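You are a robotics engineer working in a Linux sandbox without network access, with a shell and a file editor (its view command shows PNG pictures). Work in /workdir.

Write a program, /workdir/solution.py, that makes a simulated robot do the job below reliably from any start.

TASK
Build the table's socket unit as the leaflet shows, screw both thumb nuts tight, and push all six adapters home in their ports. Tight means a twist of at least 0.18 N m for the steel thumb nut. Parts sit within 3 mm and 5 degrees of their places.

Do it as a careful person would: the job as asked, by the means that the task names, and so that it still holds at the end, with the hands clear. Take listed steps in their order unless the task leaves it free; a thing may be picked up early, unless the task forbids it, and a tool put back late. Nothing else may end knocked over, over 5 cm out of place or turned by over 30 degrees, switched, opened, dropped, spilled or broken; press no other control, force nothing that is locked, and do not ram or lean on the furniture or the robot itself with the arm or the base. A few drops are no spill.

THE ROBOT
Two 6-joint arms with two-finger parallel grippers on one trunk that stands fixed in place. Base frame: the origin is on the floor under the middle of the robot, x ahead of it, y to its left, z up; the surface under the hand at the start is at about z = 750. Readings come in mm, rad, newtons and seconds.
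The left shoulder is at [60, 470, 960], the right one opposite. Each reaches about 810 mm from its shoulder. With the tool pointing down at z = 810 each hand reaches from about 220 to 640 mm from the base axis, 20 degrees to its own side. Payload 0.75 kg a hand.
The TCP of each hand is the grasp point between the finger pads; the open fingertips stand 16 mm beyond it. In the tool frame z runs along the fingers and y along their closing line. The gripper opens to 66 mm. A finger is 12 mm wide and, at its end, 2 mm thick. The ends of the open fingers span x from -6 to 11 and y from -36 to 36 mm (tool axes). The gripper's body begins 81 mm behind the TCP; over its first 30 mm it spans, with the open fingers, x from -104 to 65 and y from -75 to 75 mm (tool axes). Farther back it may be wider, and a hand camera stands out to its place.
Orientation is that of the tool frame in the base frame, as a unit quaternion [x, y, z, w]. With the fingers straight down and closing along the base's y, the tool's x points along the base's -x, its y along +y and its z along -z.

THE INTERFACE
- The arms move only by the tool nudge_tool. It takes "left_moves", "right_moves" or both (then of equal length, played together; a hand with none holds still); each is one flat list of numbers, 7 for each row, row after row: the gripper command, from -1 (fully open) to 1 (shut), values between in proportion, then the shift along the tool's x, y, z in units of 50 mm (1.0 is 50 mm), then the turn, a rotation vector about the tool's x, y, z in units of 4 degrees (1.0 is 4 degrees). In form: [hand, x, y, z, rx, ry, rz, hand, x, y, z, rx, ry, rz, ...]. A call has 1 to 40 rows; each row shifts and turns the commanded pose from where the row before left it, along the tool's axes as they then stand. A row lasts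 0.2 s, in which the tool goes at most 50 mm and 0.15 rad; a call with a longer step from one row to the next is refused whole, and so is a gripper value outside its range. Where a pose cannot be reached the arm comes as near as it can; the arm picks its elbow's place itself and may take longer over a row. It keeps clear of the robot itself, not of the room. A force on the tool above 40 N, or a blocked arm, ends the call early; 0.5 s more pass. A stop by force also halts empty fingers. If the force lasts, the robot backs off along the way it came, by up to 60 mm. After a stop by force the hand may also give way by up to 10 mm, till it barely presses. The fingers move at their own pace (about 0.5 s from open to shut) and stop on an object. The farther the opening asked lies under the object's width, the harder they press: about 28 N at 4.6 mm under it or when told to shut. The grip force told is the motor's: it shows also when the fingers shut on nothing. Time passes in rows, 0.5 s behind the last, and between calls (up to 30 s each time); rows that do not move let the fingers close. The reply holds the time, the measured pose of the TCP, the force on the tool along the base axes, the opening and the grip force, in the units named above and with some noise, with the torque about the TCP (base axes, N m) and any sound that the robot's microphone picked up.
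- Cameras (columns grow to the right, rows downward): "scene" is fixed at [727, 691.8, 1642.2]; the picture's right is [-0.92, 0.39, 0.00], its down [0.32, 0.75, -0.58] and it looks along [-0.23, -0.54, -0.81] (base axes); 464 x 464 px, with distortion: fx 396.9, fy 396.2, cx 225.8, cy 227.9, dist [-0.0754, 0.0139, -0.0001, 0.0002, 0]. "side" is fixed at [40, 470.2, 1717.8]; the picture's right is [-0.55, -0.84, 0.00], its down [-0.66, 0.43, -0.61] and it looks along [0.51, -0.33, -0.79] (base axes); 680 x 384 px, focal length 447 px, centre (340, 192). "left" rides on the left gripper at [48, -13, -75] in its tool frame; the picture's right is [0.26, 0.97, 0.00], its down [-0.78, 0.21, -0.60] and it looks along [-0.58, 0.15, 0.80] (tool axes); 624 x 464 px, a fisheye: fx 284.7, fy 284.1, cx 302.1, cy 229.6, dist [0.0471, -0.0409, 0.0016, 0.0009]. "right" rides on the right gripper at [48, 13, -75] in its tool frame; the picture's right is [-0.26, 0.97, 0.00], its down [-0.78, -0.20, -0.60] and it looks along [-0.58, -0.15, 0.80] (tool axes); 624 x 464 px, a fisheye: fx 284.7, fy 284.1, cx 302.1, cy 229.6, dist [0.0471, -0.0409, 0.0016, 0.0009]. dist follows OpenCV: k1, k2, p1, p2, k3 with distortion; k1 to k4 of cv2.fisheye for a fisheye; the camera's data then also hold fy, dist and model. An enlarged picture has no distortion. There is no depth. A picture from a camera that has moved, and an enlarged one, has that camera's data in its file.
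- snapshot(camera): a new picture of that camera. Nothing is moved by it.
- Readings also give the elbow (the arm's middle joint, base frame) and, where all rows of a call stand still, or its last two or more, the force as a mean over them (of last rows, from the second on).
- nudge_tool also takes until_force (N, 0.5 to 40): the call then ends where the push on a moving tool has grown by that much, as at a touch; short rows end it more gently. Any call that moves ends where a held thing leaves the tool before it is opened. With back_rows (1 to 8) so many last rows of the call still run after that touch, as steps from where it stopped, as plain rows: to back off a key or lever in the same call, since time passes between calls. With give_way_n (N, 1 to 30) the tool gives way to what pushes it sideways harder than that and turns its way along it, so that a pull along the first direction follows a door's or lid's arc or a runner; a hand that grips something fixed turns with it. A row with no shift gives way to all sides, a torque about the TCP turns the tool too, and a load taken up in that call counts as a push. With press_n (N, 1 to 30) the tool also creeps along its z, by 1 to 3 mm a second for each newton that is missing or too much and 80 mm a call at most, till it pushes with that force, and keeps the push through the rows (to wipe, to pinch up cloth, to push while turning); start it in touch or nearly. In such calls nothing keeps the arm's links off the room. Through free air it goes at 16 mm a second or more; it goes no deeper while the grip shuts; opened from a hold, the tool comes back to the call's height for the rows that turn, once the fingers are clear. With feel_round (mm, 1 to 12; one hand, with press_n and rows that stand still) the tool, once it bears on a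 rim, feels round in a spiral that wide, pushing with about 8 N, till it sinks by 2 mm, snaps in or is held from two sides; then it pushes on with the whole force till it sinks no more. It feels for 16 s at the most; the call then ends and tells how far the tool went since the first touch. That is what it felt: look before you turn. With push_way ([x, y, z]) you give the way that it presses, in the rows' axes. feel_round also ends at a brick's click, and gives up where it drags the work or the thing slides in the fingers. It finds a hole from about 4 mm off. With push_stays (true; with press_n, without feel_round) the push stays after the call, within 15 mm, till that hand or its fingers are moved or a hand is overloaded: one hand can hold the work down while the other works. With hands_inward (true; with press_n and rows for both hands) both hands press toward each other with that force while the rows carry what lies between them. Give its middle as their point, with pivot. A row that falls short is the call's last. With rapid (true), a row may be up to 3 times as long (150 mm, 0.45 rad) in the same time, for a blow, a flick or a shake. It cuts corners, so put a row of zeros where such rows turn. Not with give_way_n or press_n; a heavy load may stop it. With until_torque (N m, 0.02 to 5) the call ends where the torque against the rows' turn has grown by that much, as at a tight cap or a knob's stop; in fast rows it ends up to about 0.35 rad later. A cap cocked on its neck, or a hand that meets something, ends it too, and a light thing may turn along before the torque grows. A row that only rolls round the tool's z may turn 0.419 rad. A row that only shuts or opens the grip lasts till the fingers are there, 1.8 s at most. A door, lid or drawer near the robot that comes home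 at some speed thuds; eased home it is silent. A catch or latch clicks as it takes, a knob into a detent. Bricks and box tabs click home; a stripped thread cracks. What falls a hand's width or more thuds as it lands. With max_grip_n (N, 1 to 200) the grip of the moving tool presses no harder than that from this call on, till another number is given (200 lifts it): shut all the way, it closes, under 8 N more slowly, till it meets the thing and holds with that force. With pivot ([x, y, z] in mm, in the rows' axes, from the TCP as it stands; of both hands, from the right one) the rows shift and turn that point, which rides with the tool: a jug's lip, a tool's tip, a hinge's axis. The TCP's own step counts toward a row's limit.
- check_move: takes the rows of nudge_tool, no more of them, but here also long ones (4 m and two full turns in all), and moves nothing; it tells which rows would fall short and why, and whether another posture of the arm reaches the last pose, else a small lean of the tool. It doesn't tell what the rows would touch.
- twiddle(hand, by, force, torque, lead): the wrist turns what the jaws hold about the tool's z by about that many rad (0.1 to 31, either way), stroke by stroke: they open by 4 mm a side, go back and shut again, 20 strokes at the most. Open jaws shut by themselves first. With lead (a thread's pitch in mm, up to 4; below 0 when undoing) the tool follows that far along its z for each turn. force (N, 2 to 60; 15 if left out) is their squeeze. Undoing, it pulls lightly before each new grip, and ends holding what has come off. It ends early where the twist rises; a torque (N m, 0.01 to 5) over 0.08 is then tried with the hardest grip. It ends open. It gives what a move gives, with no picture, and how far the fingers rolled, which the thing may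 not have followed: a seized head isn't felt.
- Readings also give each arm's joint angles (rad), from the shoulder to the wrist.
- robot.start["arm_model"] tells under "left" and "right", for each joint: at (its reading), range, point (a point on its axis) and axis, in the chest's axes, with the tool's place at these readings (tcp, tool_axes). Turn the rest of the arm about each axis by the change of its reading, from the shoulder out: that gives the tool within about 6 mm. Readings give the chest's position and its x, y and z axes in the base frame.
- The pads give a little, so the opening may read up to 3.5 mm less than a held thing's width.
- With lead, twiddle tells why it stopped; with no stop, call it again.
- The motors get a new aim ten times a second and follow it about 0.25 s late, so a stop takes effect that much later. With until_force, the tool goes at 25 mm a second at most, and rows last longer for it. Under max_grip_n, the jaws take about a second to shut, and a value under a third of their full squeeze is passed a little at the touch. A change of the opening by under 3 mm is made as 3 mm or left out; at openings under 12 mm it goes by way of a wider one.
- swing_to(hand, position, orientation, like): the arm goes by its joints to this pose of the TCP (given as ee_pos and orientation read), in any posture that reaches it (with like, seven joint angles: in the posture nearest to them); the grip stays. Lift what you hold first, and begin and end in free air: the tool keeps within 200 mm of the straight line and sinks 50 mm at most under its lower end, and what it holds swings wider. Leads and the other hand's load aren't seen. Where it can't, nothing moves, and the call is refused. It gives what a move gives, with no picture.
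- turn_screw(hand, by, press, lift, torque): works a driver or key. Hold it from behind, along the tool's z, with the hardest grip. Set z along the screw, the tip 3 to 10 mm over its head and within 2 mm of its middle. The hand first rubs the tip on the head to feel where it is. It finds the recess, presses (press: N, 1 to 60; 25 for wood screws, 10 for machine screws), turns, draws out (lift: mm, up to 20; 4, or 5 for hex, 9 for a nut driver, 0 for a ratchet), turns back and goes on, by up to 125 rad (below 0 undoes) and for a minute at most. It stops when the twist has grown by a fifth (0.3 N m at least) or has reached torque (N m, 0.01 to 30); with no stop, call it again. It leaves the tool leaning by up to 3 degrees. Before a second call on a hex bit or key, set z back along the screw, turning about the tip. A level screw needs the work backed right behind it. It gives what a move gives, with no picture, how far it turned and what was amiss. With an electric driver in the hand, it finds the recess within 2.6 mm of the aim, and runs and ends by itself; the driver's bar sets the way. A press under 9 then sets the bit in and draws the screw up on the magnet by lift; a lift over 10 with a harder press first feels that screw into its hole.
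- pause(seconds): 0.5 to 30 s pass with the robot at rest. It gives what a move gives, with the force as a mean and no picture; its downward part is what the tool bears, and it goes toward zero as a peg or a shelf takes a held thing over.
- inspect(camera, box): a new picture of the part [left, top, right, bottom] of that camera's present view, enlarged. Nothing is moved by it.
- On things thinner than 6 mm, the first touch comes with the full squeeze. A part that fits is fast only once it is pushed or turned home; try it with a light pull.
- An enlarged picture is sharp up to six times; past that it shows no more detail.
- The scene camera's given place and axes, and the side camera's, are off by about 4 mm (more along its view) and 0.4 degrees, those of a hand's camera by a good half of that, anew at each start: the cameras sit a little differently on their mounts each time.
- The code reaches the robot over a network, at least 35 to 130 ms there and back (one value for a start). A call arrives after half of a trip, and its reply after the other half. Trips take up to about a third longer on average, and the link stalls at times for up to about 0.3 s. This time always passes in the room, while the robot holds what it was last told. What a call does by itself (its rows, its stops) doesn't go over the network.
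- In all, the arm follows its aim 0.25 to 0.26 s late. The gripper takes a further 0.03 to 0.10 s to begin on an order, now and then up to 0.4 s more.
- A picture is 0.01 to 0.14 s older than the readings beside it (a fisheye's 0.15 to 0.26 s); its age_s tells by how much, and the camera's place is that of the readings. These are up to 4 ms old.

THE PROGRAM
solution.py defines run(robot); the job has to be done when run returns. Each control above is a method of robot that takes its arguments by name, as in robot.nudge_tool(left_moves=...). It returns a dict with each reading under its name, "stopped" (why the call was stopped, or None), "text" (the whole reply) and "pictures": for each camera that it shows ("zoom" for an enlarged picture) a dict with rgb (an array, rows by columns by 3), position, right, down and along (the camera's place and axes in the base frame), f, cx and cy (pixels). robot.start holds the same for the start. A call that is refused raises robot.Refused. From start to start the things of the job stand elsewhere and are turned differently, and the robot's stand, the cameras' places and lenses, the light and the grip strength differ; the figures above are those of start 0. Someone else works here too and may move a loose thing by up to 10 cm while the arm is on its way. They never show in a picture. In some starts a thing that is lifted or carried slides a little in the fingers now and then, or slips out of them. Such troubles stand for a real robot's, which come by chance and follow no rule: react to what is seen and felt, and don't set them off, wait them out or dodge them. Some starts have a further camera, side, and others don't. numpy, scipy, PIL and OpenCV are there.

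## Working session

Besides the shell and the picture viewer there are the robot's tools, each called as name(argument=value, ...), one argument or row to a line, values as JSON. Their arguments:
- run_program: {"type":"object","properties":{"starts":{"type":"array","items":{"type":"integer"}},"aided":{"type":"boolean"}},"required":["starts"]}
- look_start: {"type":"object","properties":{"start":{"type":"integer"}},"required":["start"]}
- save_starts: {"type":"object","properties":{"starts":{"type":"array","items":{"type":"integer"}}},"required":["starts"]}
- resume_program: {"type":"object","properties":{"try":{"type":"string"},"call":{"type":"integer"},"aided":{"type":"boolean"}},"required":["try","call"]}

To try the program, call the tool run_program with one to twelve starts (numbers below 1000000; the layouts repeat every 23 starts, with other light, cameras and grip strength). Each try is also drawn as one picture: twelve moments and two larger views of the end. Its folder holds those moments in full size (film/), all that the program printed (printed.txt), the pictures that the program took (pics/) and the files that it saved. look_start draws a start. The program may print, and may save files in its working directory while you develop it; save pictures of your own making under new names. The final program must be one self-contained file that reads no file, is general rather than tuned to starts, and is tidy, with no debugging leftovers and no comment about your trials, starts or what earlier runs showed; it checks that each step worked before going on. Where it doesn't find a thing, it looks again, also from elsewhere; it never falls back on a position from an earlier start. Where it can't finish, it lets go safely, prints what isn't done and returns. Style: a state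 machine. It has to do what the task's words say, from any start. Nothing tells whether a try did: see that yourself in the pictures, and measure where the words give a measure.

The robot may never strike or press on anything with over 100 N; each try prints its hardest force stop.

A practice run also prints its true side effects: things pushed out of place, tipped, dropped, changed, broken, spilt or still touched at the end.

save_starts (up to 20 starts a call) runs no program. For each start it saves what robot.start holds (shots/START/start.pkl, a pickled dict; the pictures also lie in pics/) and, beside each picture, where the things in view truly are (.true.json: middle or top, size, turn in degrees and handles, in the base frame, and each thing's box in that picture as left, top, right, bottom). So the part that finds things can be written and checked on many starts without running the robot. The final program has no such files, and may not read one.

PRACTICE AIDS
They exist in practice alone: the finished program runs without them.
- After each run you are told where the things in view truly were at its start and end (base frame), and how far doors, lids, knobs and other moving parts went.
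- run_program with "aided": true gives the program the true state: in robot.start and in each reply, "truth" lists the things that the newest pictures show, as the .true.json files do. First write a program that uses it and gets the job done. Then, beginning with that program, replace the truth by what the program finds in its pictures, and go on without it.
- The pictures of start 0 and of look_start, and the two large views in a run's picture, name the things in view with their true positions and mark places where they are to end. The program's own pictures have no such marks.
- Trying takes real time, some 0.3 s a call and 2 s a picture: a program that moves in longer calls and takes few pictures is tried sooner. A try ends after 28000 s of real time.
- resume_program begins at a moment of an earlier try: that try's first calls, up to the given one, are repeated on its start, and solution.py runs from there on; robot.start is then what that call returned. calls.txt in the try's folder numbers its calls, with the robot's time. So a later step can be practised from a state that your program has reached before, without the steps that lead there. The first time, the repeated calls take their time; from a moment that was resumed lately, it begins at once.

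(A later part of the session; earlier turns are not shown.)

```bash
cd /workdir && cat src/75_lookout.py src/35_search.py
```

```text
# ---------------------------------------------------------------- finding things

WORK_AREA = (250, -600, TABLE_Z + 20), (830, 600, TABLE_Z + 20)
LABEL_PLACES = [(490, 0), (490, 110), (490, -110), (570, 0), (410, 0)]


def tone_map(rgb, tone):
    """From 0 to 1: how well colours suit a part."""
    hue, depth = hue_and_depth(rgb)
    if tone in HUES:
        return likeness(hue, depth, tone)
    value, plain = rgb.mean(-1), np.clip((0.3 - depth) / 0.1, 0, 1)
    if tone == "white":
        return plain * np.clip((value - 1.08) / 0.15, 0, 1)
    return plain if tone == "steel" else np.clip((0.62 - value) / 0.15, 0, 1)


def local_mean(values, weights, sigma):
    blurred = [cv2.GaussianBlur(image.astype(np.float32), (0, 0), sigma) for image in (values * weights, weights)]
    return blurred[0] / (blurred[1] + 0.05)


def patches(view, colour, radius, free, bare, most):
    """The free points of a view from above that look most like a thing of this colour and size.

    The bare cells round them, which show nothing known, have to look like the table."""
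    size, value = min(0.25 * radius, 16) / view.step, view.rgb.mean(2)
    plain = tone_map(view.rgb, "steel")
    table = local_mean(np.where(bare, plain * (value > 0.45), 1), free, 25 / view.step)
    if colour == "steel":
        tone = 3.5 * np.sqrt(np.abs(cv2.cornerMinEigenVal(np.minimum(value, 1.5), 7))) * local_mean(plain, free, 2 * size) ** 3
        score = local_mean(tone, free, size)
    else:
        tone = tone_map(view.rgb, colour)
        score = local_mean(tone, free, size) - local_mean(tone, free, 0.75 * radius / view.step)
    whole = cv2.erode(view.seen.astype(np.uint8), np.ones((13, 13), np.uint8))
    score *= whole * np.clip((table - 0.15) / 0.25, 0, 1)
    points, weights, score, spots = view.points[free], tone[free] ** 2, score[free], []
    while len(spots) < most and score.max(initial=0) > 0.28:
        peak = spot = points[score.argmax()]
        for _ in range(5):
            close = np.linalg.norm(points - spot, axis=1) < 1.1 * radius
            spot = np.average(points[close], axis=0, weights=weights[close] + 1e-6)
        spots.append(spot)
        score[close | (np.linalg.norm(points - peak, axis=1) < 20)] = 0
    return spots


def unexplained(view, boxes, things):
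    """The cells of a view from above that are seen well, with none of the boxes and things before them."""
    rays = view.points - view.picture.pose[:3, 3]
    near = (np.linalg.norm(rays, axis=2) < 560) & (unit(rays)[..., 2] < -0.5)
    near &= ((view.points > np.subtract(WORK_AREA[0], 50)) & (view.points < np.add(WORK_AREA[1], 40))).all(2)
    solids = box_solids(boxes + [box for thing in things for box in thing.placed_boxes()], 2)
    return near & (cv2.erode(view.shown(solids).astype(np.uint8), np.ones((5, 5), np.uint8)) > 0)


def body_points(part, pose):
    low, high = part.shape.boxes[0]
    return apply(pose, grid(0.8 * low + 0.2 * high, 0.2 * low + 0.8 * high, 0.2 * part.radius))


def looks_like(picture, part, pose, solids):
    """Whether the picture has a part's colour where it would be in this pose, but not round it."""
    def colours_at(points):
        colours = picture.colours(picture.pixels(points)[None])[0][picture.shows(points, solids)]
        return colours * (1.2 if part.tone == "white" else 1)

    inside = colours_at(body_points(part, pose))
    outside = colours_at(apply(pose, part.middle) + 1.2 * part.radius * np.c_[WAYS, np.zeros(len(WAYS))])
    if len(inside) == 0 or tone_map(inside, part.tone).mean() < 0.45:
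        return False
    if part.tone not in HUES or len(outside) == 0:
        return True
    as_bright = outside.max(1) > 0.65 * np.median(inside.max(1))
    return (tone_map(outside, part.tone) * as_bright).mean() < 0.25


def believable(picture, part, fit, solids):
    """Whether a fit is of a part that lies over the table, is well in view and has the right colour."""
    in_view = picture.shows(body_points(part, fit.pose), solids).mean() >= (0.5 if part.kind == "hood" else 0.7)
    if fit.count <= 25 or not in_view or apply(fit.pose, part.corners)[:, 2].min() < TABLE_Z - 10:
        return False
    return looks_like(picture, part, fit.pose, solids) or part.kind == "hood" and fit.support > 0.86 and fit.count > 200


def enough_support(part, rank, raised, surveyed):
    """The share of its edges that has to be found before a part counts as recognised.

    The less likely a way of lying, the more it takes. Once all else on the table is known, it takes less."""
    share = 0.64 if part.tone in HUES else 0.74 if part.kind == "nut" else 0.77 if surveyed else 0.85
    return share + (0.0, 0.04, 0.06 if surveyed else 0.12)[rank] + 0.05 * raised


class Lookout(Bench):
    """Finds the housing and the parts with the hands' cameras."""

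    searches = 0

    def go_to_view(self, arm, poses, costs):
        """Takes a hand to the cheapest of the poses that is clear, and returns its number."""
        costs = costs + 0.12 * effort(arm.joints, arm.joints_for(poses))
        index = first_clear(poses, costs, self.obstacles(), self.balls(arm), 22)
        if index is None:
            raise Blocked("no viewpoint is clear")
        self.travel(arm, poses[index])
        return index

    def look_down_on(self, arm, point):
        poses, ways = viewpoints(arm, point, 330, 0.45)
        self.go_to_view(arm, poses, 1.2 * ways[:, 2] + 0.36 * np.abs((poses @ arm.mount)[:, 0, 0]))

    def find_housing(self, arm):
        """Looks for the housing's row of labels."""
        for x, y in LABEL_PLACES:
            self.look_down_on(arm, np.array([x, y * arm.side, TABLE_Z]))
            picture = self.rig.picture(arm)
            best = self.fit_afresh(picture)
            if best.support > 0.7:
                if self.housing is None:
                    self.calibration.restart(shift(*best.pose[:2, 3], TABLE_Z) @ turn(Z, heading(best.pose[:3, 0])))
                self.learn_housing(picture, best)
                return
        raise Trouble("the housing wasn't found")

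    def find_housing_again(self, arm):
        """Looks at the housing from where it is seen well, in case it has slid."""
        self.housing_may_have_slid(4.0, 12.0)
        for x, y in ((0, -40), (-60 * arm.side, -110)):
            self.look_down_on(arm, apply(self.housing, (x, y, 0)))
            picture = self.rig.picture(arm, apply(self.housing, 1.2 * HOUSING_CORNERS))
            if self.fit_housing(picture, 0.8, widely=True) is not None:
                return

    def calibrate(self, arm):
        """Looks at the housing from the places that tell most about this arm's errors."""
        self.find_housing(arm)
        sightings, visited = 0, [arm.joints]
        for _ in range(8):
            poses, ways = viewpoints(arm, apply(self.housing, (-50 * arm.side, 0, 15)), 240)
            poses = poses[ways[:, 2] < -0.6]
            joints = arm.joints_for(poses)
            gains = np.array([self.calibration.gain(arm, angles) for angles in joints])
            again = sum(effort(earlier, joints) < 1.0 for earlier in visited)
            self.go_to_view(arm, poses, 5 * again - gains)
            visited.append(arm.joints)
            picture = self.rig.picture(arm, apply(self.housing, HOUSING_CORNERS))
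            sightings += self.fit_housing(picture, least=0.84) is not None
            if sightings == 4:
                break
        self.fixtures = [(self.housing @ pose, low, high) for pose, low, high in LEAFLET_BOXES]

    def overviews(self, arm, cells):
        """Tool poses over the table, and how well each shows each of the cells."""
        targets = grid((330, -120 * arm.side, TABLE_Z), (730, 480 * arm.side, TABLE_Z), 140)
        poses = np.concatenate([viewpoints(arm, target, 330, 0.45)[0][self.searches % 7::7] for target in targets])
        camera, solids = arm.camera, box_solids(self.fixtures)
        fingers = [planes_in(inverse(arm.mount), planes) for planes in finger_solids(FULL_OPENING)]
        rims = (cells[:, None] + 30 * np.array([X, -X, Y, -Y])).reshape(-1, 3)
        qualities = []
        for pose in poses @ arm.mount:
            local, rays = apply(inverse(pose), rims), pose[:3, 3] - cells
            seen = camera.inside(camera.project(local), 20) & ~hidden(np.zeros(3), local, fingers)
            seen = seen.reshape(-1, 4).all(1) & ~hidden(pose[:3, 3], cells, solids)
            distance = np.linalg.norm(rays, axis=1)
            qualities.append(seen * np.clip((rays[:, 2] / distance - 0.5) / 0.25, 0, 1) * np.clip((560 - distance) / 160, 0, 1))
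        return poses, np.array(qualities)

    def look_for(self, parts, near, most):
        """Goes from view to view over the table, at first round a point, till the parts are found.

        In each view it tries so many spots for each missing part."""
        cells = grid(*WORK_AREA, 58)
        wish = np.where(cells[:, 0] > 340, 1.0, 0.15)
        if near is not None:
            wish = 0.1 * wish + 4 * np.exp(-((cells - near)[:, :2] ** 2).sum(1) / 120 ** 2)
        options = {arm: self.overviews(arm, cells) for arm in self.arms}
        last, self.searches = None, self.searches + 1
        for _ in range(14):
            if all(part.pose is not None for part in parts):
                break
            arm = max(self.arms, key=lambda arm: (options[arm][1] @ wish).max() * (1.6 if arm is last else 1))
            poses, qualities = options[arm]
            arm.set_grip(FULL_OPENING)
            gains = qualities @ wish
            index = self.go_to_view(arm, poses, -3 * gains / gains.max())
            self.search_view(arm, most)
            wish, last = wish * (1 - 0.9 * qualities[index]), arm
            qualities[np.linalg.norm(poses[:, :3, 3] - poses[index, :3, 3], axis=1) < 50] *= 0.3

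    def search_view(self, arm, most):
        """Takes a closer look at each spot in view that may be a missing part."""
        picture = self.rig.picture(arm)
        view, tried = Overhead(picture, (540, 0, TABLE_Z + 1), 620, 2.0), []
        for part in sorted(self.missing(), key=lambda part: (part.tone not in HUES, part.kind != "hood", part.kind == "nut")):
            for spot in self.promising_spots(view, part, most):
                if part.pose is None and not any(tone == part.tone and norm(spot - other) < 20 for tone, other in tried):
                    tried.append((part.tone, spot))
                    self.identify(arm, spot, [other for other in self.missing() if other.tone == part.tone])

    def promising_spots(self, view, part, most):
        """Spots of the table before which a part may lie; after the survey also on top of things of other colours.

        The switch module shows by its red button, too, and a hood that fell is looked for where it fell."""
        free = bare = unexplained(view, self.fixed_boxes(), self.lying())
        if self.surveyed and part.tone in (*HUES, "white"):
            label = (self.housing @ shift(BAYS[part.tone], LABEL_Y), (-22, -7, 0), (22, 7, 5))
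            alike = [other for other in self.lying() if other.tone in (part.tone, "black")]
            free = unexplained(view, self.fixtures + OWN_BODY + [label], alike)
        spots, eye = patches(view, part.tone, part.radius, free, bare, most), view.picture.pose[:3, 3]
        middles = []
        if part.tone == "black":
            buttons = patches(view, "red", 12.0, free, bare, most - 1)
            middles = [toward(spot, eye, TABLE_Z + MODULE_TOP) - MODULE_TOP / 2 * Z for spot in buttons]
        if part.kind == "hood" and part.dropped and view.picture.shows(part.last_seen[None], [])[0]:
            middles = [np.r_[part.last_seen[:2], TABLE_Z + 35]]
        return [toward(middle, eye, TABLE_Z + 1) for middle in middles] + spots

    def missing(self):
        return [part for part in self.parts if part.pose is None and all(arm.load is not part for arm in self.arms)]

    def identify(self, arm, spot, parts):
        """Finds out which of the parts, if any, lies between the camera and a spot of the table."""
        middle = toward(spot, (arm.tool @ arm.mount)[:3, 3], TABLE_Z + 25)
        half = max(1.5 * part.radius + 18 for part in parts)
        part, fit = self.recognise(self.rig.picture(arm, middle + half * np.array([X, -X, Y, -Y])), spot, parts)
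        if part is not None:
            part.pose, part.sure = fit.pose, False
        return part

    def recognise(self, picture, spot, parts):
        """The part that fits best over a spot, with its fit. The likelier ways of lying are tried first."""
        best, solids, eye = (0.0, None, NO_FIT), self.solids(), picture.pose[:3, 3]
        rises = sorted({0.0, self.height_of_things(spot, eye)}) if self.surveyed else [0.0]
        for rank, rise in itertools.product(range(3), rises):
            for part in {part.kind: part for part in reversed(parts)}.values():
                poses = [moved(pose, toward(spot, eye, apply(pose, part.middle)[2] + rise) * (1, 1, 0) + rise * Z)
                         for pose in part.ways_of_lying()[rank]]
                if poses:
                    fit = self.fit_lying(picture, part, poses, leaning=rank == 1)
                    margin = fit.support - enough_support(part, rank, rise > 0, self.surveyed)
                    if margin > best[0] and believable(picture, part, fit, solids):
                        best = (margin, part, fit)
            if best[1] is not None and (best[2].support > 0.88 or best[1].kind != "plug" and not self.surveyed):
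                break
        return best[1:]

    def height_of_things(self, spot, eye):
        """How high over the table a part would come to rest on the known things between a spot and the eye."""
        heights = np.arange(56.0, 7.0, -4.0)
        feet = np.array([shift(*toward(spot, eye, TABLE_Z + height + 12) - 12 * Z) for height in heights])
        touching = self.obstacles().gaps(feet, np.c_[9 * WAYS[::4], np.zeros(4), np.ones(4)]) < 1.5
        return heights[touching.argmax()] * touching.any()

    def fit_lying(self, picture, part, poses, leaning):
        reach, degrees = 0.6 * part.radius + 10, (7.0, 7.0, 4.0) if leaning else (0.7, 0.7, 4.0)
        fit = self.fit_part(picture, part, poses, reach, degrees, 4.0, 5)
        if part.kind == "hood" and fit.support > 0.5:
            fit = self.fit_part(picture, part, [fit.pose, fit.pose @ HALF_TURN], reach, degrees, 4.0, fine=True)
        return self.fit_askew(picture, part, fit) if self.surveyed and 0.45 < fit.support < 0.88 else fit

    def go_near(self, part):
        """Takes the nearer hand to where its camera has a clear and close view of a part."""
        arm = min(self.arms, key=lambda arm: norm(arm.shoulder - part.centre))
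        options = [viewpoints(arm, part.centre, distance + 0.7 * part.radius, 0.45) for distance in (170, 220, 280)]
        poses, ways = (np.concatenate(rows) for rows in zip(*options))
        poses, ways = poses[ways[:, 2] < -0.6], ways[ways[:, 2] < -0.6]
        eyes = (poses @ arm.mount)[:, :3, 3]
        costs = np.linalg.norm(eyes - part.centre, axis=1) / 80 + ((ways[:, 2] + 0.88) / 0.15) ** 2
        for point in body_points(part, part.pose)[::7]:
            costs += 0.3 * hidden(point, eyes, self.solids(part))
        arm.set_grip(FULL_OPENING)
        self.go_to_view(arm, poses, costs)
        return arm

    def in_plain_view(self, arm, part):
        camera = arm.tool @ arm.mount
        ray, corners = part.centre - camera[:3, 3], apply(part.pose, part.middle + 1.3 * (part.corners - part.middle))
        local = apply(inverse(camera), corners)
        fingers = [planes_in(inverse(arm.mount), planes) for planes in finger_solids(arm.opening)]
        return (norm(ray) < 260 + part.radius and unit(ray)[2] < -0.7 and arm.camera.inside(arm.camera.project(local), 20).all()
                and not hidden(np.zeros(3), local, fingers).any()
                and hidden(camera[:3, 3], body_points(part, part.pose), self.solids(part)).mean() < 0.1)

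    @staticmethod
    def in_reach_of_view(arm, part):
        return part.kind != "hood" and norm(apply(arm.tool, (0, 0, HOVER)) - part.centre) < 45

    def confirm(self):
        """Recognises each newly found part once more from close by, and forgets it if it isn't there."""
        while doubtful := [part for part in self.lying() if not part.sure]:
            first = max(doubtful, key=lambda part: part.centre[1])
            arm = self.go_near(first)
            for part in doubtful:
                if part is first or self.in_plain_view(arm, part):
                    spot, part.pose = toward(part.centre, (arm.tool @ arm.mount)[:3, 3], TABLE_Z), None
                    found = self.identify(arm, spot, [other for other in self.missing() if other.tone == part.tone])
                    if found is not None:
                        found.sure = True

    def find(self, parts, near=None):
        for most in (2, 3, 4):
            if any(part.pose is None for part in parts):
                self.look_for(parts, near, most)
                self.confirm()

    def survey(self):
        self.find(self.parts)
        for tray in self.trays:
            tray.place_under(self.lying())
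        self.surveyed = True
# ---------------------------------------------------------------- searching a picture for a shape

UNSEEN = 0.3


class Overhead:
    """A square of one level of the room, as a picture shows it, redrawn from straight above."""

    def __init__(self, picture, centre, half, step, solids=()):
        self.picture, self.centre, self.step = picture, np.asarray(centre, float), step
        self.half = int(np.ceil(half / step))
        xs = np.arange(-self.half, self.half + 1) * step
        self.points = self.centre + np.stack(np.broadcast_arrays(xs[None], xs[:, None], 0.0), -1)
        blur = 0.4 * step * picture.f / norm(self.centre - picture.pose[:3, 3])
        source = cv2.GaussianBlur(picture.rgb, (0, 0), blur) if blur > 0.7 else picture.rgb
        self.rgb = cv2.remap(source, picture.pixels(self.points).astype(np.float32), None, cv2.INTER_LINEAR,
                             borderMode=cv2.BORDER_REPLICATE)
        self.seen = self.shown(solids)
        self._edges, self._responses = None, {}

    def shown(self, solids):
        """Which cells the picture shows, with none of the solids before them."""
        coarse, nearest = self.points[1::3, 1::3], np.arange(len(self.points)) // 3
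        seen = self.picture.shows(coarse.reshape(-1, 3), solids).reshape(coarse.shape[:2])
        return seen.take(nearest, 0, mode="clip").take(nearest, 1, mode="clip")

    def cells(self, points):
        """Columns and rows at which points of the room appear."""
        eye = self.picture.pose[:3, 3]
        flat = eye + (points - eye) * (self.centre[2] - eye[2]) / (points[..., 2:] - eye[2])
        return (flat - self.centre)[..., :2] / self.step + self.half

    @staticmethod
    def _beside(image, way):
        carry = np.float32([[1, 0, -way[0]], [0, 1, -way[1]]])
        return cv2.warpAffine(image, carry, image.shape[1::-1], borderMode=cv2.BORDER_REPLICATE)

    def edges(self):
        """For each of the ways, how much each cell looks like an edge across it."""
        if self._edges is None:
            dx, dy = (cv2.Sobel(self.rgb, cv2.CV_32F, *order, ksize=3) / 4 for order in ((1, 0), (0, 1)))
            xx, xy, yy = (dx * dx).sum(2), (dx * dy).sum(2), (dy * dy).sum(2)
            contrast = (xx + yy) / (0.035 + 0.06 * self.rgb.mean(2)) ** 2
            across = [(c * c * xx + 2 * c * s * xy + s * s * yy) / (xx + yy + 1e-9) for c, s in WAYS[:8]]
            self._edges = [(contrast / (1 + contrast) * share ** 4).astype(np.float32) for share in across]
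        return self._edges * 2

    def response(self, tint, crease):
        """Like edges, for the edges of a thing of this tint."""
        if (tint, crease) not in self._responses:
            like = likeness(*hue_and_depth(self.rgb), tint) if tint in HUES else self.rgb.mean(2)
            maps = []
            for way, edge in zip(WAYS, self.edges()):
                inner, outer = self._beside(like, -1.5 * way), self._beside(like, 1.5 * way)
                if tint in HUES:
                    edge = edge * inner * (0.7 * outer if crease else 1 - 0.65 * outer)
                elif tint != "any" and not crease:
                    edge = edge * np.where((outer > inner) == (tint == "dark"), 1, 0.1)
                edge = edge.astype(np.float32)
                edge = np.maximum(edge, 0.8 * cv2.dilate(edge, np.ones((3, 3), np.uint8)))
                maps.append(np.where(self.seen, edge, np.float32(UNSEEN)))
            self._responses[tint, crease] = np.array(maps)
        return self._responses[tint, crease]

    def search(self, shape, poses, reach, most=5):
        """Slides a shape from each of the poses by up to reach; returns the best scores, each with its pose."""
        eye, span = self.picture.pose[:3, 3], int(reach / self.step)
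        found = []
        for pose in poses:
            own_eye = apply(inverse(pose), eye)
            rows = shape.seen_from(own_eye)
            every = max(1, len(rows[0]) // 130)
            points, along, out, tints, creases = (row[::every] for row in rows)
            spots = apply(pose, points)
            cells = self.cells(spots)
            way, outward = (self.cells(spots + 0.1 * v @ pose[:3, :3].T) - cells for v in (along, out))
            normals = way[:, ::-1] * (1, -1)
            normals *= np.where((normals * outward).sum(1) < 0, -1, 1)[:, None]
            ways = (normals @ WAYS.T).argmax(1)
            cols, lines = np.round(cells).astype(int).T - span
            keep = (np.minimum(cols, lines) >= 0) & (np.maximum(cols, lines) <= 2 * (self.half - span))
            keep &= ~hidden(own_eye, points, shape.own_solids)
            if keep.sum() < 12:
                continue
            scores = np.zeros((2 * span + 1,) * 2, np.float32)
            for tint, crease in set(zip(tints[keep], creases[keep])):
                these = keep & (tints == tint) & (creases == crease)
                windows = sliding_window_view(self.response(TINTS[tint], crease), scores.shape, (1, 2))
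                scores += windows[ways[these], lines[these], cols[these]].sum(0)
            line, col = np.unravel_index(scores.argmax(), scores.shape)
            scale = (spots[:, 2].mean() - eye[2]) / (self.centre[2] - eye[2])
            step = np.array([col - span, line - span, 0]) * self.step * scale
            found.append((float(scores.max() / keep.sum()), moved(pose, step)))
        best = []
        for score, pose in sorted(found, key=lambda entry: -entry[0]):
            if len(best) < most and all(norm(rotvec(inverse(pose) @ other)) > rad(13)
                                        or norm(pose[:3, 3] - other[:3, 3]) > 6 * self.step for _, other in best):
                best.append((score, pose))
        return best
```

```bash
cd /workdir && cat src/90_job.py; cat dev/p2.py dev/tr.py dev/drop.py dev/dr.py dev/h4.py dev/p8.py
```

```text
# ---------------------------------------------------------------- the job, as a state machine

class Job:
    """Each state is a method that does its step and returns the name of the next state."""

    PATIENCE, TRIES_A_HOLD = 20, 2

    def __init__(self, robot):
        self.hands = Fitter(robot)
        self.state = "calibrate"
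        self.part = self.step = self.arm = None
        self.troubles, self.tries = {}, 0
        self.moved_aside = []
        self.calibrated, self.reviewed = [], False

    def run(self):
        while self.state != "end":
            try:
                self.state = getattr(self, self.state)()
            except (Trouble, Blocked, np.linalg.LinAlgError) as trouble:
                self.state = self.note(trouble)

    def note(self, trouble):
        self.troubles.setdefault(self.part, []).extend([str(trouble)] * getattr(trouble, "weight", 1))
        if self.state in ("give_up", "finish"):
            return "finish" if self.state == "give_up" else "report"
        return "recover" if len(self.troubles[self.part]) < self.PATIENCE else "give_up"

    def holder(self):
        return next((arm for arm in self.hands.arms if arm.load is not None), None)

    def calibrate(self):
        for arm in self.hands.arms:
            if arm not in self.calibrated:
                self.hands.calibrate(arm)
                self.calibrated.append(arm)
        return "survey"

    def survey(self):
        self.hands.survey()
        return "choose"

    def choose(self):
        """The first part in the leaflet's order that isn't done, and what it needs next."""
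        self.part = next((part for part in self.hands.parts if not part.done), None)
        if self.part is None:
            return "review"
        if self.holder() is not None:
            return "plan"
        if self.part.pose is None:
            return "find"
        return "plan" if self.part.in_housing is None else "check"

    def find(self):
        if self.part.dropped:
            self.hands.find_in_seat(self.part)
        self.hands.find([self.part], self.part.last_seen)
        self.hands.find_in_seat(self.part)
        if self.part.pose is None:
            raise Trouble(f"the {self.part.name} wasn't found", 4)
        return "choose"

    def plan(self):
        """Finds the next carry: of the part itself, or of one that is in its way."""
        hands, arm = self.hands, self.holder()
        if arm is not None:
            hands.check_hold(arm)
            arm.grasp = hands.held_grasp(arm)
        for part in self.candidates() if arm is None else [arm.load]:
            steps = self.carries(part, arm)
            if steps is not None:
                self.step, self.arm = steps[0], steps[0].arm
                if arm is None:
                    return "take"
                if not self.step.last or part is not self.part:
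                    return "lay_down"
                if self.tries < self.TRIES_A_HOLD:
                    return "insert"
        if arm is not None:
            return "put_away"
        self.part.lose(self.part.centre)
        raise Trouble(f"no way was found to handle the {self.part.name}")

    def candidates(self):
        """The parts to take next: those that lean on this one or lie by its seat, itself, or else its neighbours."""
        part, hands = self.part, self.hands
        by_seat = hands.neighbours(part, hands.housing @ part.seats[0], 4)
        leaning = [other for other in hands.neighbours(part, part.pose, 5) if other.leans()]
        near = [other for other in hands.neighbours(part, part.pose, 40) if other not in self.moved_aside]
        return [other for other in by_seat + leaning if other not in self.moved_aside] + [part] + near[:2]

    def carries(self, part, arm):
        hands, held = self.hands, None if arm is None else (arm, arm.grasp)
        if part is not self.part:
            return plan_carries(part, hands.arms, hands.spots(part, aside=True), [], hands.obstacles(part), held)
        goals = [moved(hands.housing @ seat, (0, 0, planning_height(part))) for seat in part.seats]
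        return plan_carries(part, hands.arms, goals, hands.spots(part), hands.obstacles(part), held)

    def take(self):
        self.tries = 0
        self.hands.take(self.step)
        return "plan"

    def lay_down(self):
        self.hands.lay_down(self.arm, self.step.goal)
        if self.step.part is not self.part:
            self.moved_aside.append(self.step.part)
        return "choose"

    def put_away(self):
        part = self.holder().load
        self.hands.put_away(self.holder())
        raise Trouble(f"the {part.name} couldn't be fitted as it was held")

    def insert(self):
        self.tries += 1
        goal = inverse(self.hands.housing) @ self.step.goal
        self.part.fast = self.hands.insert(self.arm, min(self.part.seats, key=lambda seat: norm(seat[:3, 0] - goal[:3, 0])))
        return "check"

    def check(self):
        """Looks whether the part is in its seat; if it doesn't seem so, once more from a better place."""
        part, hands = self.part, self.hands
        at_hand = self.arm is not None and (hands.in_reach_of_view(self.arm, part) or hands.in_plain_view(self.arm, part))
        if not (at_hand and hands.is_in_place(self.arm, part)):
            self.arm = hands.go_near(part)
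            if not hands.is_in_place(self.arm, part):
                self.doubt_place(part)
                raise Trouble(f"the {part.name} isn't in its place", 2)
        if part.kind in ("nut", "plug") and not part.fast:
            return "tighten" if part.kind == "nut" else "press_home"
        part.done = True
        return "choose"

    def doubt_place(self, part):
        """Decides how to go on with a part that isn't seen in its seat. One that may be fast is never pulled at."""
        if part.kind == "nut" and part.fast:
            part.fast = False
        elif part.kind == "nut" or part.fast or not self.hands.look_again(self.arm, part):
            part.lose(part.centre)
        else:
            part.in_housing = None

    def tighten(self):
        self.arm, self.part.fast = self.hands.tighten(self.part), True
        return "check"

    def press_home(self):
        self.arm, self.part.fast = self.hands.press_home(self.part)
        if not self.part.fast:
            self.part.in_housing = None
            raise Trouble(f"the {self.part.name} doesn't snap in", 2)
        return "check"

    def review(self):
        """Has each adapter checked once more, as later ones may have disturbed it."""
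        if self.reviewed:
            return "finish"
        self.reviewed = True
        for part in self.hands.parts:
            part.done = part.kind != "plug"
        return "choose"

    def recover(self):
        """Gets the hands out from among the things, to start afresh."""
        for arm in self.hands.arms:
            self.hands.withdraw(arm)
        if len(self.calibrated) < len(self.hands.arms):
            return "calibrate"
        if not self.hands.surveyed:
            return "survey"
        return "choose" if self.hands.housing_seen or self.arm is None else "find_housing"

    def find_housing(self):
        self.hands.housing_seen = True
        self.hands.find_housing_again(self.arm)
        return "choose"

    def give_up(self):
        arm = self.holder()
        if arm is not None:
            self.hands.withdraw(arm)
            self.hands.put_away(arm)
        return "finish"

    def finish(self):
        for arm in self.hands.arms:
            self.hands.withdraw(arm)
            self.hands.swing(arm, PARKED, 0)
        return "report"

    def report(self):
        left = [part.name for part in self.hands.parts if not part.done]
        if left:
            print(f"Not done: {', '.join(left)}. The last trouble: {self.troubles[self.part][-1]}.")
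        else:
            print("The socket unit is built, both nuts are tight and all six adapters are home.")
        return "end"


def run(robot):
    Job(robot).run()
"why no plan: p2.py run ck colour kind"
from tr import *
from p1 import desc
job=reload_job(sys.argv[1],int(sys.argv[2])); b=job.hands; p=b.part(sys.argv[3],sys.argv[4])
print('H',fp(b.housing)); print(p.name,fp(p.pose))
for q in b.lying(): print('  ',q.name,q.pose[:3,3].round(),q.in_housing is not None,end=';')
ob=b.obstacles(p)
def show(tag,pose,seated=False,true=None):
    for a in b.arms:
        s=Stance(a,p.grasps,pose,ob,own_obstacle(p,pose if true is None else true),seated); n=np.isfinite(s.costs).sum(); ok=np.nonzero(np.isfinite(s.costs))[0]
        gaps=[finger_room(ob,s.own,s.tools[i],p.grasps[i].width,seated)[1] for i in ok]
        print(tag,a.name,n,[(p.grasps[i].width,round(np.degrees(np.arccos(-s.tools[i,2,2]))),round(g,1)) for i,g in zip(ok,gaps)][:12])
print()
for pose,c in twisted_poses(p): show('pick %.1f'%c,pose,true=p.pose)
for s in p.seats: show('seat',moved(b.housing@s,(0,0,planning_height(p))),True)
"tracing harness round the real program"
from world import *
import functools,copy
def deg(T): return np.degrees(rotvec(T))
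def txt(r): return ' | '.join(l for l in r['text'].split('\n') if l and not any(l.startswith(k) for k in('left_','right_','chest','time_s','stops so far','left joints','right joints')))[:150]
def now(): return '%6.1f'%G.get('t',0)
def relseat(b,arm):
    if arm.load is None: return ''
    W=arm.tool@b.hold(arm); S=G.get('seat')
    if S is None or norm(S[:2,3]-W[:2,3])>25: return 'at '+str(W[:3,3].round())
    return 'rel '+fp(inverse(S)@W)
def tru(b,part,pose=None):
    spy=G['spy']; pose=part.pose if pose is None else pose
    if not getattr(spy,'things',None) or pose is None: return ''
    lo,hi=part.corners.min(0),part.corners.max(0); c=apply(pose,(lo+hi)/2)
    t=min(spy.things,key=lambda t:norm(np.subtract(t['centre'],c))); return f"TRUE {t['name']} {t['centre']} y{t['yaw']} t{t['tilt']}"
def wrap_(cls,name,after):
    f=getattr(cls,name); f=getattr(f,'__wrapped__',f)
    @functools.wraps(f)
    def g(s,*a,**k):
        r=f(s,*a,**k); after(s,r,*a,**k); return r
    setattr(cls,name,g)
def addfit(picture,shape,pose):
    if getattr(picture,'kept',None) is not None and pose is not None: G['pics'][picture.kept].fits.append((shape,pose))
def trunut(): return ''
def install():
    def on_call(s,r,control,**k):
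        G['t']=r.get('time_s') or G.get('t',0); x=txt(r) if control not in('snapshot','inspect') else ''
        if x and G.get('verbose',1): print(now(),'      !',control,x)
    wrap_(Rig,'call',on_call)
    def on_pic(s,P,arm,*a,**k):
        j=G.get('job'); keep(P,f"{j.state} {j.part.name if j.part else ''}" if j else ''); P.kept=len(G['pics'])-1; Q=G['pics'][-1]; Q.fits=[]; Q.arm.load=Q.arm.grasp=None
        Q.rgb=cv2.imencode('.jpg',Q.rgb,[1,95])[1]
    wrap_(Rig,'picture',on_pic)
    B=lambda:G['job'].hands
    def on_part(s,f,P,part,poses,*a,**k):
        addfit(P,part.name,f.pose); print(now(),f'    #{P.kept} {part.name} sup {f.support:.2f} n {f.count} moved',f.pose[:3,3]-poses[0][:3,3],deg(f.pose@inverse(poses[0])).round(1),tru(s,part,f.pose))
    wrap_(Bench,'fit_part',on_part)
    def on_askew(s,f,P,part,old):
        if f is not old: addfit(P,part.name,f.pose); print(now(),f'    #{P.kept} askew sup {f.support:.2f} n {f.count} at',apply(f.pose,part.middle).round(),'tilt %.0f'%np.degrees(np.arccos(f.pose[2,2].clip(-1,1))),tru(s,part,f.pose))
    wrap_(Bench,'fit_askew',on_askew)
    f0=getattr(Bench.fit_load,'__wrapped__',Bench.fit_load)
    def fit_load(s,P,*a,**k):
        arm=P.arm; old=s.hold(arm); f=f0(s,P,*a,**k); d=shift(z=-PAD)@arm.mount@inverse(P.pose)@f.pose@inverse(old)@shift(z=PAD); addfit(P,arm.load.name,f.pose)
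        print(now(),f'    #{P.kept} load sup {f.support:.2f} n {f.count} change',fp(d),'w %.1f'%arm.opening,tru(s,arm.load,f.pose)); return f
    fit_load.__wrapped__=f0; Bench.fit_load=fit_load
    def on_h(s,H,P,*a,**k):
        addfit(P,'housing',H); print(now(),f'    #{P.kept} housing',None if H is None else fp(inverse(s.housing)@H))
    wrap_(Bench,'fit_housing',on_h)
    def on_ident(s,r,arm,spot,parts): print(now(),'  identify',parts[0].tone,spot[:2],'->',[r.name,r.centre.round(),round(np.degrees(np.arccos(r.pose[2,2].clip(-1,1)))),tru(s,r)] if r else [])
    wrap_(Lookout,'identify',on_ident)
    wrap_(Lookout,'go_near',lambda s,r,part:print(now(),'  near',part.name))
    wrap_(Lookout,'search_view',lambda s,r,arm,most:print(now(),'  view',arm.name,(arm.tool@arm.mount)[:3,3].round(),'missing',[p.name for p in s.missing()]))
    def on_seat(s,S,arm,*a,**k): G['seat']=S; print(now(),'    seat',relseat(s,arm))
    wrap_(Hands,'sight_seat',on_seat)
    def on_glide(s,r,arm,goal,speed=30,*a,**k):
        if speed<=6: print(now(),'    crept',(arm.tool[:3,3]-goal[:3,3]).round(1),deg(arm.tool@inverse(goal)).round(1),relseat(B(),arm))
    wrap_(Rig,'glide',on_glide)
    wrap_(Rig,'press',lambda s,r,arm,goal,n,*a,**k:print(now(),f'    press {n}',relseat(B(),arm),'F',arm.force.round()))
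    wrap_(Rig,'feel',lambda s,r,arm,*a,**k:print(now(),'    feel',relseat(B(),arm),'F',arm.force.round()))
    def on_open(s,r,arm,o):
        if o==0: print(now(),f'    shut {arm.opening} {arm.squeeze}')
    wrap_(Rig,'set_opening',on_open)
    def on_wind(s,r,arm,start,path,*a,**k):
        d=arm.tool@inverse(arm.pose_at(path[-1])); print(now(),'    stroke',len(path),'err',(arm.tool[:3,3]-arm.pose_at(path[-1])[:3,3]).round(1),'lag %.1f'%deg(d)[2],'tw %.0f'%(100*twist_felt(arm)),'w',arm.opening,'F',arm.force.round(),trunut())
    wrap_(Rig,'wind',on_wind)
    wrap_(Fitter,'stroke_for',lambda s,r,nut:print(now(),'  strokes',r[0].name,len(r[1]),'tilt %.0f'%np.degrees(np.arccos(-r[1][0,2,2])),'z %.1f'%r[1][0,2,3]))
    wrap_(Fitter,'pull_tight',lambda s,r,arm,tools,fr:print(now(),'  PULL %.0f friction %.0f'%(100*r,100*fr)))
    wrap_(Hands,'height_in_seat',lambda s,r,P,part,seat,most:(addfit(P,part.name,None if r is None else moved(seat,r*Z)),print(now(),f'    #{P.kept} height',None if r is None else round(r,1),tru(s,part,seat))))
    wrap_(Hands,'is_in_place',lambda s,r,arm,part:r or print(now(),'  NOT IN PLACE',part.name))
def sdesc(st):
    T=st.goal@st.grasp.pose; S=st.source@st.grasp.pose; sl=lambda T:f"{np.degrees(np.arccos(-T[2,2].clip(-1,1))):.0f}{'H' if T[2,0]>0 else 'L'}"
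    p=st.part; tw=np.degrees(norm(rotvec(inverse(p.pose)@st.source))) if G['job'].state=='take' else 0
    return f"{'' if p is G['job'].part else 'ASIDE '+p.name+' '}{st.arm.name} w{st.grasp.width:.0f} {sl(S)}{f'~{tw:.0f}' if tw>1 else ''}>{sl(T)} to {st.goal[:2,3].round()}"
def drive(job,spy,stop=lambda job:False):
    os.makedirs('ck',exist_ok=True); G['job']=job; G['spy']=job.hands.rig.robot=spy; install()
    while job.state!='end' and not stop(job):
        if job.state in('choose','put_away','insert','tighten','find','review','press_home'):
            os.makedirs('ck',exist_ok=True); pickle.dump(job,open(f'ck/{spy.n:04d}.pkl','wb'))
        if job.state not in('plan','choose'): print(now(),f'[{spy.n}] {job.state.upper()}',job.part.name if job.part else '',sdesc(job.step) if job.state in('take','insert','lay_down') else '')
        try: job.state=getattr(job,job.state)()
        except (Trouble,Blocked,np.linalg.LinAlgError) as t: print(now(),'  TROUBLE',t); job.state=job.note(t)
    pickle.dump(job,open(f'ck/{spy.n:04d}.pkl','wb')); print(now(),f'[{spy.n}] stop',job.state)
def report(b,i):
    T=truth_list(i); E=[]
    for p in b.parts:
        if p.pose is None: print('R MISSING',p.name); continue
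        lo,hi=p.corners.min(0),p.corners.max(0); c=apply(p.pose,(lo+hi)/2); t=min(T,key=lambda t:norm(c-t['centre']))
        E.append((p,t,c-t['centre'],np.degrees(np.arccos(p.pose[2,2].clip(-1,1)))))
    m=np.median([e[2] for e in E],0); print('R shift',m.round(1),'odd:',*[f"{p.name}={t['name']} {(e-m).round()} t{tl:.0f}/{t['tilt']};" for p,t,e,tl in E if norm(e-m)>6 or abs(tl-t['tilt'])>4 or (p.kind=='module')!=('module' in t['name'])])
    print('trays',[None if t.pose is None else fp(t.pose) for t in b.trays],'housing',fp(b.housing))
def reload_job(run,n):
    job=pickle.load(open(f'/workdir/runs/{run}/ck/{n:04d}.pkl','rb')); b=job.hands; b.housing_shape=housing_shape()
    for p,q in zip(b.parts,all_parts()):
        for k,v in q.__dict__.items():
            if k not in p.__dict__ or k in('shape','grasps','boxes','corners','middle','balls','radius','pieces','seats'): p.__dict__[k]=v
    job.__dict__.setdefault('tries',0); b.__dict__.setdefault('housing_seen',True)
    for a in b.arms:
        if 'first_in_view' not in a.__dict__: a.first_in_view=a.load_in_view
    return job
"practice harness: lets parts go in mid-carry to exercise the recovery; no tightening"
import sys; sys.path.insert(0,'/workdir/dev')
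from tr import *
NAMES={'black module':'switch module','white module':'mains module','red module':'mains module','blue module':'data module','green module':'video module','yellow module':'network module','orange module':'audio module','grey hood':'socket hood','left nut':'steel thumb nut','right nut':'steel thumb nut','white plug':'charger','red plug':'charger','blue plug':'memory stick','green plug':'video receiver','yellow plug':'network adapter','orange plug':'audio receiver'}
def arm_drops(job,spy,share):
    rng=np.random.default_rng(int(abs(spy.start['left_ee_pos'][0])*10)); todo={p.name for p in job.hands.parts if rng.random()<share[p.kind]}
    f0=getattr(Rig.follow,'__wrapped__',Rig.follow)
    def follow(s,arm,path,rest=0,free=True):
        p=arm.load
        if p is None or p.name not in todo or len(path)<9 or not free: return f0(s,arm,path,rest,free)
        todo.discard(p.name); k=int(rng.integers(2,min(len(path)-2,14)))
        if not arm.aim_known: s.sync(arm)
        lead=arm.lead(arm.joints,arm.ways); rows=s.rows_through(arm,[q+lead for q in path[:k]]); arm.set_grip(min(arm.opening+16,66)); rows+=s.rows_through(arm,[q+lead for q in path[k:k+2]])
        s.play(arm,rows,2); at=apply(arm.tool@job.hands.hold(arm),p.middle); s.set_opening(arm,0); arm.aim_known=False
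        spy.snapshot(camera='scene'); c=[t for t in getattr(spy,'things',[]) if t['name']==NAMES[p.name]]
        t=min(c,key=lambda t:norm(np.subtract(t['centre'],at)[:2])) if c else None
        print(now(),'  DROPPED',p.name,'from',at.round(),'w',arm.opening,'H',job.hands.housing[:2,3].round(),'now',t and (t['centre'],t['yaw'],t['tilt']))
        raise Blocked('let go')
    follow.__wrapped__=f0; Rig.follow=follow
    Fitter.tighten=lambda s,nut:job.arm
    Job.PATIENCE=12
    def give_up(j):
        print(now(),'  GAVE UP',j.part.name); arm=j.holder()
        if arm is not None: j.hands.withdraw(arm); j.hands.put_away(arm)
        j.part.done=True; j.reviewed=True
        for q in j.hands.parts:
            if j.part.kind=='hood' and q.kind=='nut' or j.part.kind=='module' and q.colour==j.part.colour: q.done=True
        return 'choose'
    Job.give_up=give_up; job.reviewed=True
@logged
def run(robot):
    spy=Spy(robot); job=Job(spy); drive(job,spy,lambda j:j.state=='choose')
    report(job.hands,layout_of(spy))
    arm_drops(job,spy,{'module':.4,'hood':.9,'nut':.5,'plug':.5})
    drive(job,spy)
"drop outcomes: dr.py RUNprefix [all]"
import sys,glob,re,collections
ok=collections.Counter(); bad=collections.Counter()
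for d in sorted(glob.glob(f'/workdir/runs/{sys.argv[1]}*')):
    L=open(d+'/log.txt').read().split('\n')
    if any('Traceback' in l for l in L): print(d,'CRASH')
    for i,l in enumerate(L):
        m=re.search(r'DROPPED (\w+ \w+) from (\[.*?\]) w \S+ H (\[.*?\]) now (.*)',l)
        if not m: continue
        name=m.group(1); tr=collections.Counter(); res='?'; t0=float(l[:6]); t1=t0; n=None
        for k in L[i+1:]:
            s=re.search(r'\[(\d+)\] ([A-Z_]+) (\w+ \w+)',k)
            if s and n is None: n=s.group(1)
            if s and s.group(3)!=name or '] stop' in k: res='ok'; break
            if 'GAVE UP' in k: res='FAIL'; break
            if 'TROUBLE' in k and 'let go' not in k and 'left the fingers' not in k: tr[k.split('TROUBLE')[1].strip().replace(name,'_')[:34]]+=1
            try: t1=float(k[:6])
            except: pass
        (ok if res=='ok' else bad)[name.split()[1]]+=1
        if res!='ok' or tr or len(sys.argv)>2: print(d[-3:],n,'t%.0f+%.0f'%(t0,t1-t0),res,name,re.sub(r'\.0|\. *',' ',m.group(2)+'H'+m.group(3)+' '+m.group(4)).replace(' ,',','),dict(tr))
print('ok',dict(ok),'bad',dict(bad))
"offline recognise: h4.py run ck colour kind pics.."
from tr import *
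import time
run=sys.argv[1]; L=loadpics(run); job=reload_job(run,int(sys.argv[2])); b=job.hands; part=b.part(sys.argv[3],sys.argv[4]); part.pose=None
for a in b.arms: a.load=None
lines=open(f'/workdir/runs/{run}/log.txt').read().split('\n'); import re
for i in sys.argv[5:]:
    k=max(j for j,l in enumerate(lines) if f'#{i} ' in l); spot=np.r_[[float(x) for x in re.search(r'\[([^\]]*)\]',lines[k+1]).group(1).split()],751.]
    t=time.time(); P=L[int(i)]; p,f=b.recognise(P,spot,[part])
    print(i,spot,b.height_of_things(spot,P.pose[:3,3]),p and (round(f.support,2),f.count,apply(f.pose,p.middle).round(),np.degrees(np.arccos(f.pose[2,2])).round()),'%.1fs'%(time.time()-t))
"fallen small plugs: is there a plan? p8.py run [colours]"
from tr import *
import glob,time
run=sys.argv[1]; cks=sorted(int(f[-8:-4]) for f in glob.glob(f'../runs/{run}/ck/*.pkl'))
for n in cks:
    job=reload_job(run,n)
    if job.part is not None and job.part.name=='red plug' and job.part.done: break
b=job.hands; print(run,n,fp(b.housing))
for colour in ('blue','green','yellow','orange'):
    p=b.part(colour,'plug'); job.part=p
    if len(sys.argv)<3 or colour in sys.argv[2:]:
      for fname,face in (('front',ON_FRONT),('left',ON_LEFT)):
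        out=[]; t=time.time()
        for (x,y),yaw in (((290,-225),160),((400,60),40),((410,-120),290),((620,40),100),((330,90),220)):
            p.pose=p.resting(face,x,y,rad(yaw)); st=job.carries(p,None)
            out.append('-' if st is None else ' '.join(f"{s.arm.name[0]}{s.grasp.width:.0f}" for s in st))
        print(colour,fname,out,'%.0fs'%(time.time()-t))
    p.in_housing=p.seats[0]; p.pose=b.housing@p.in_housing
```

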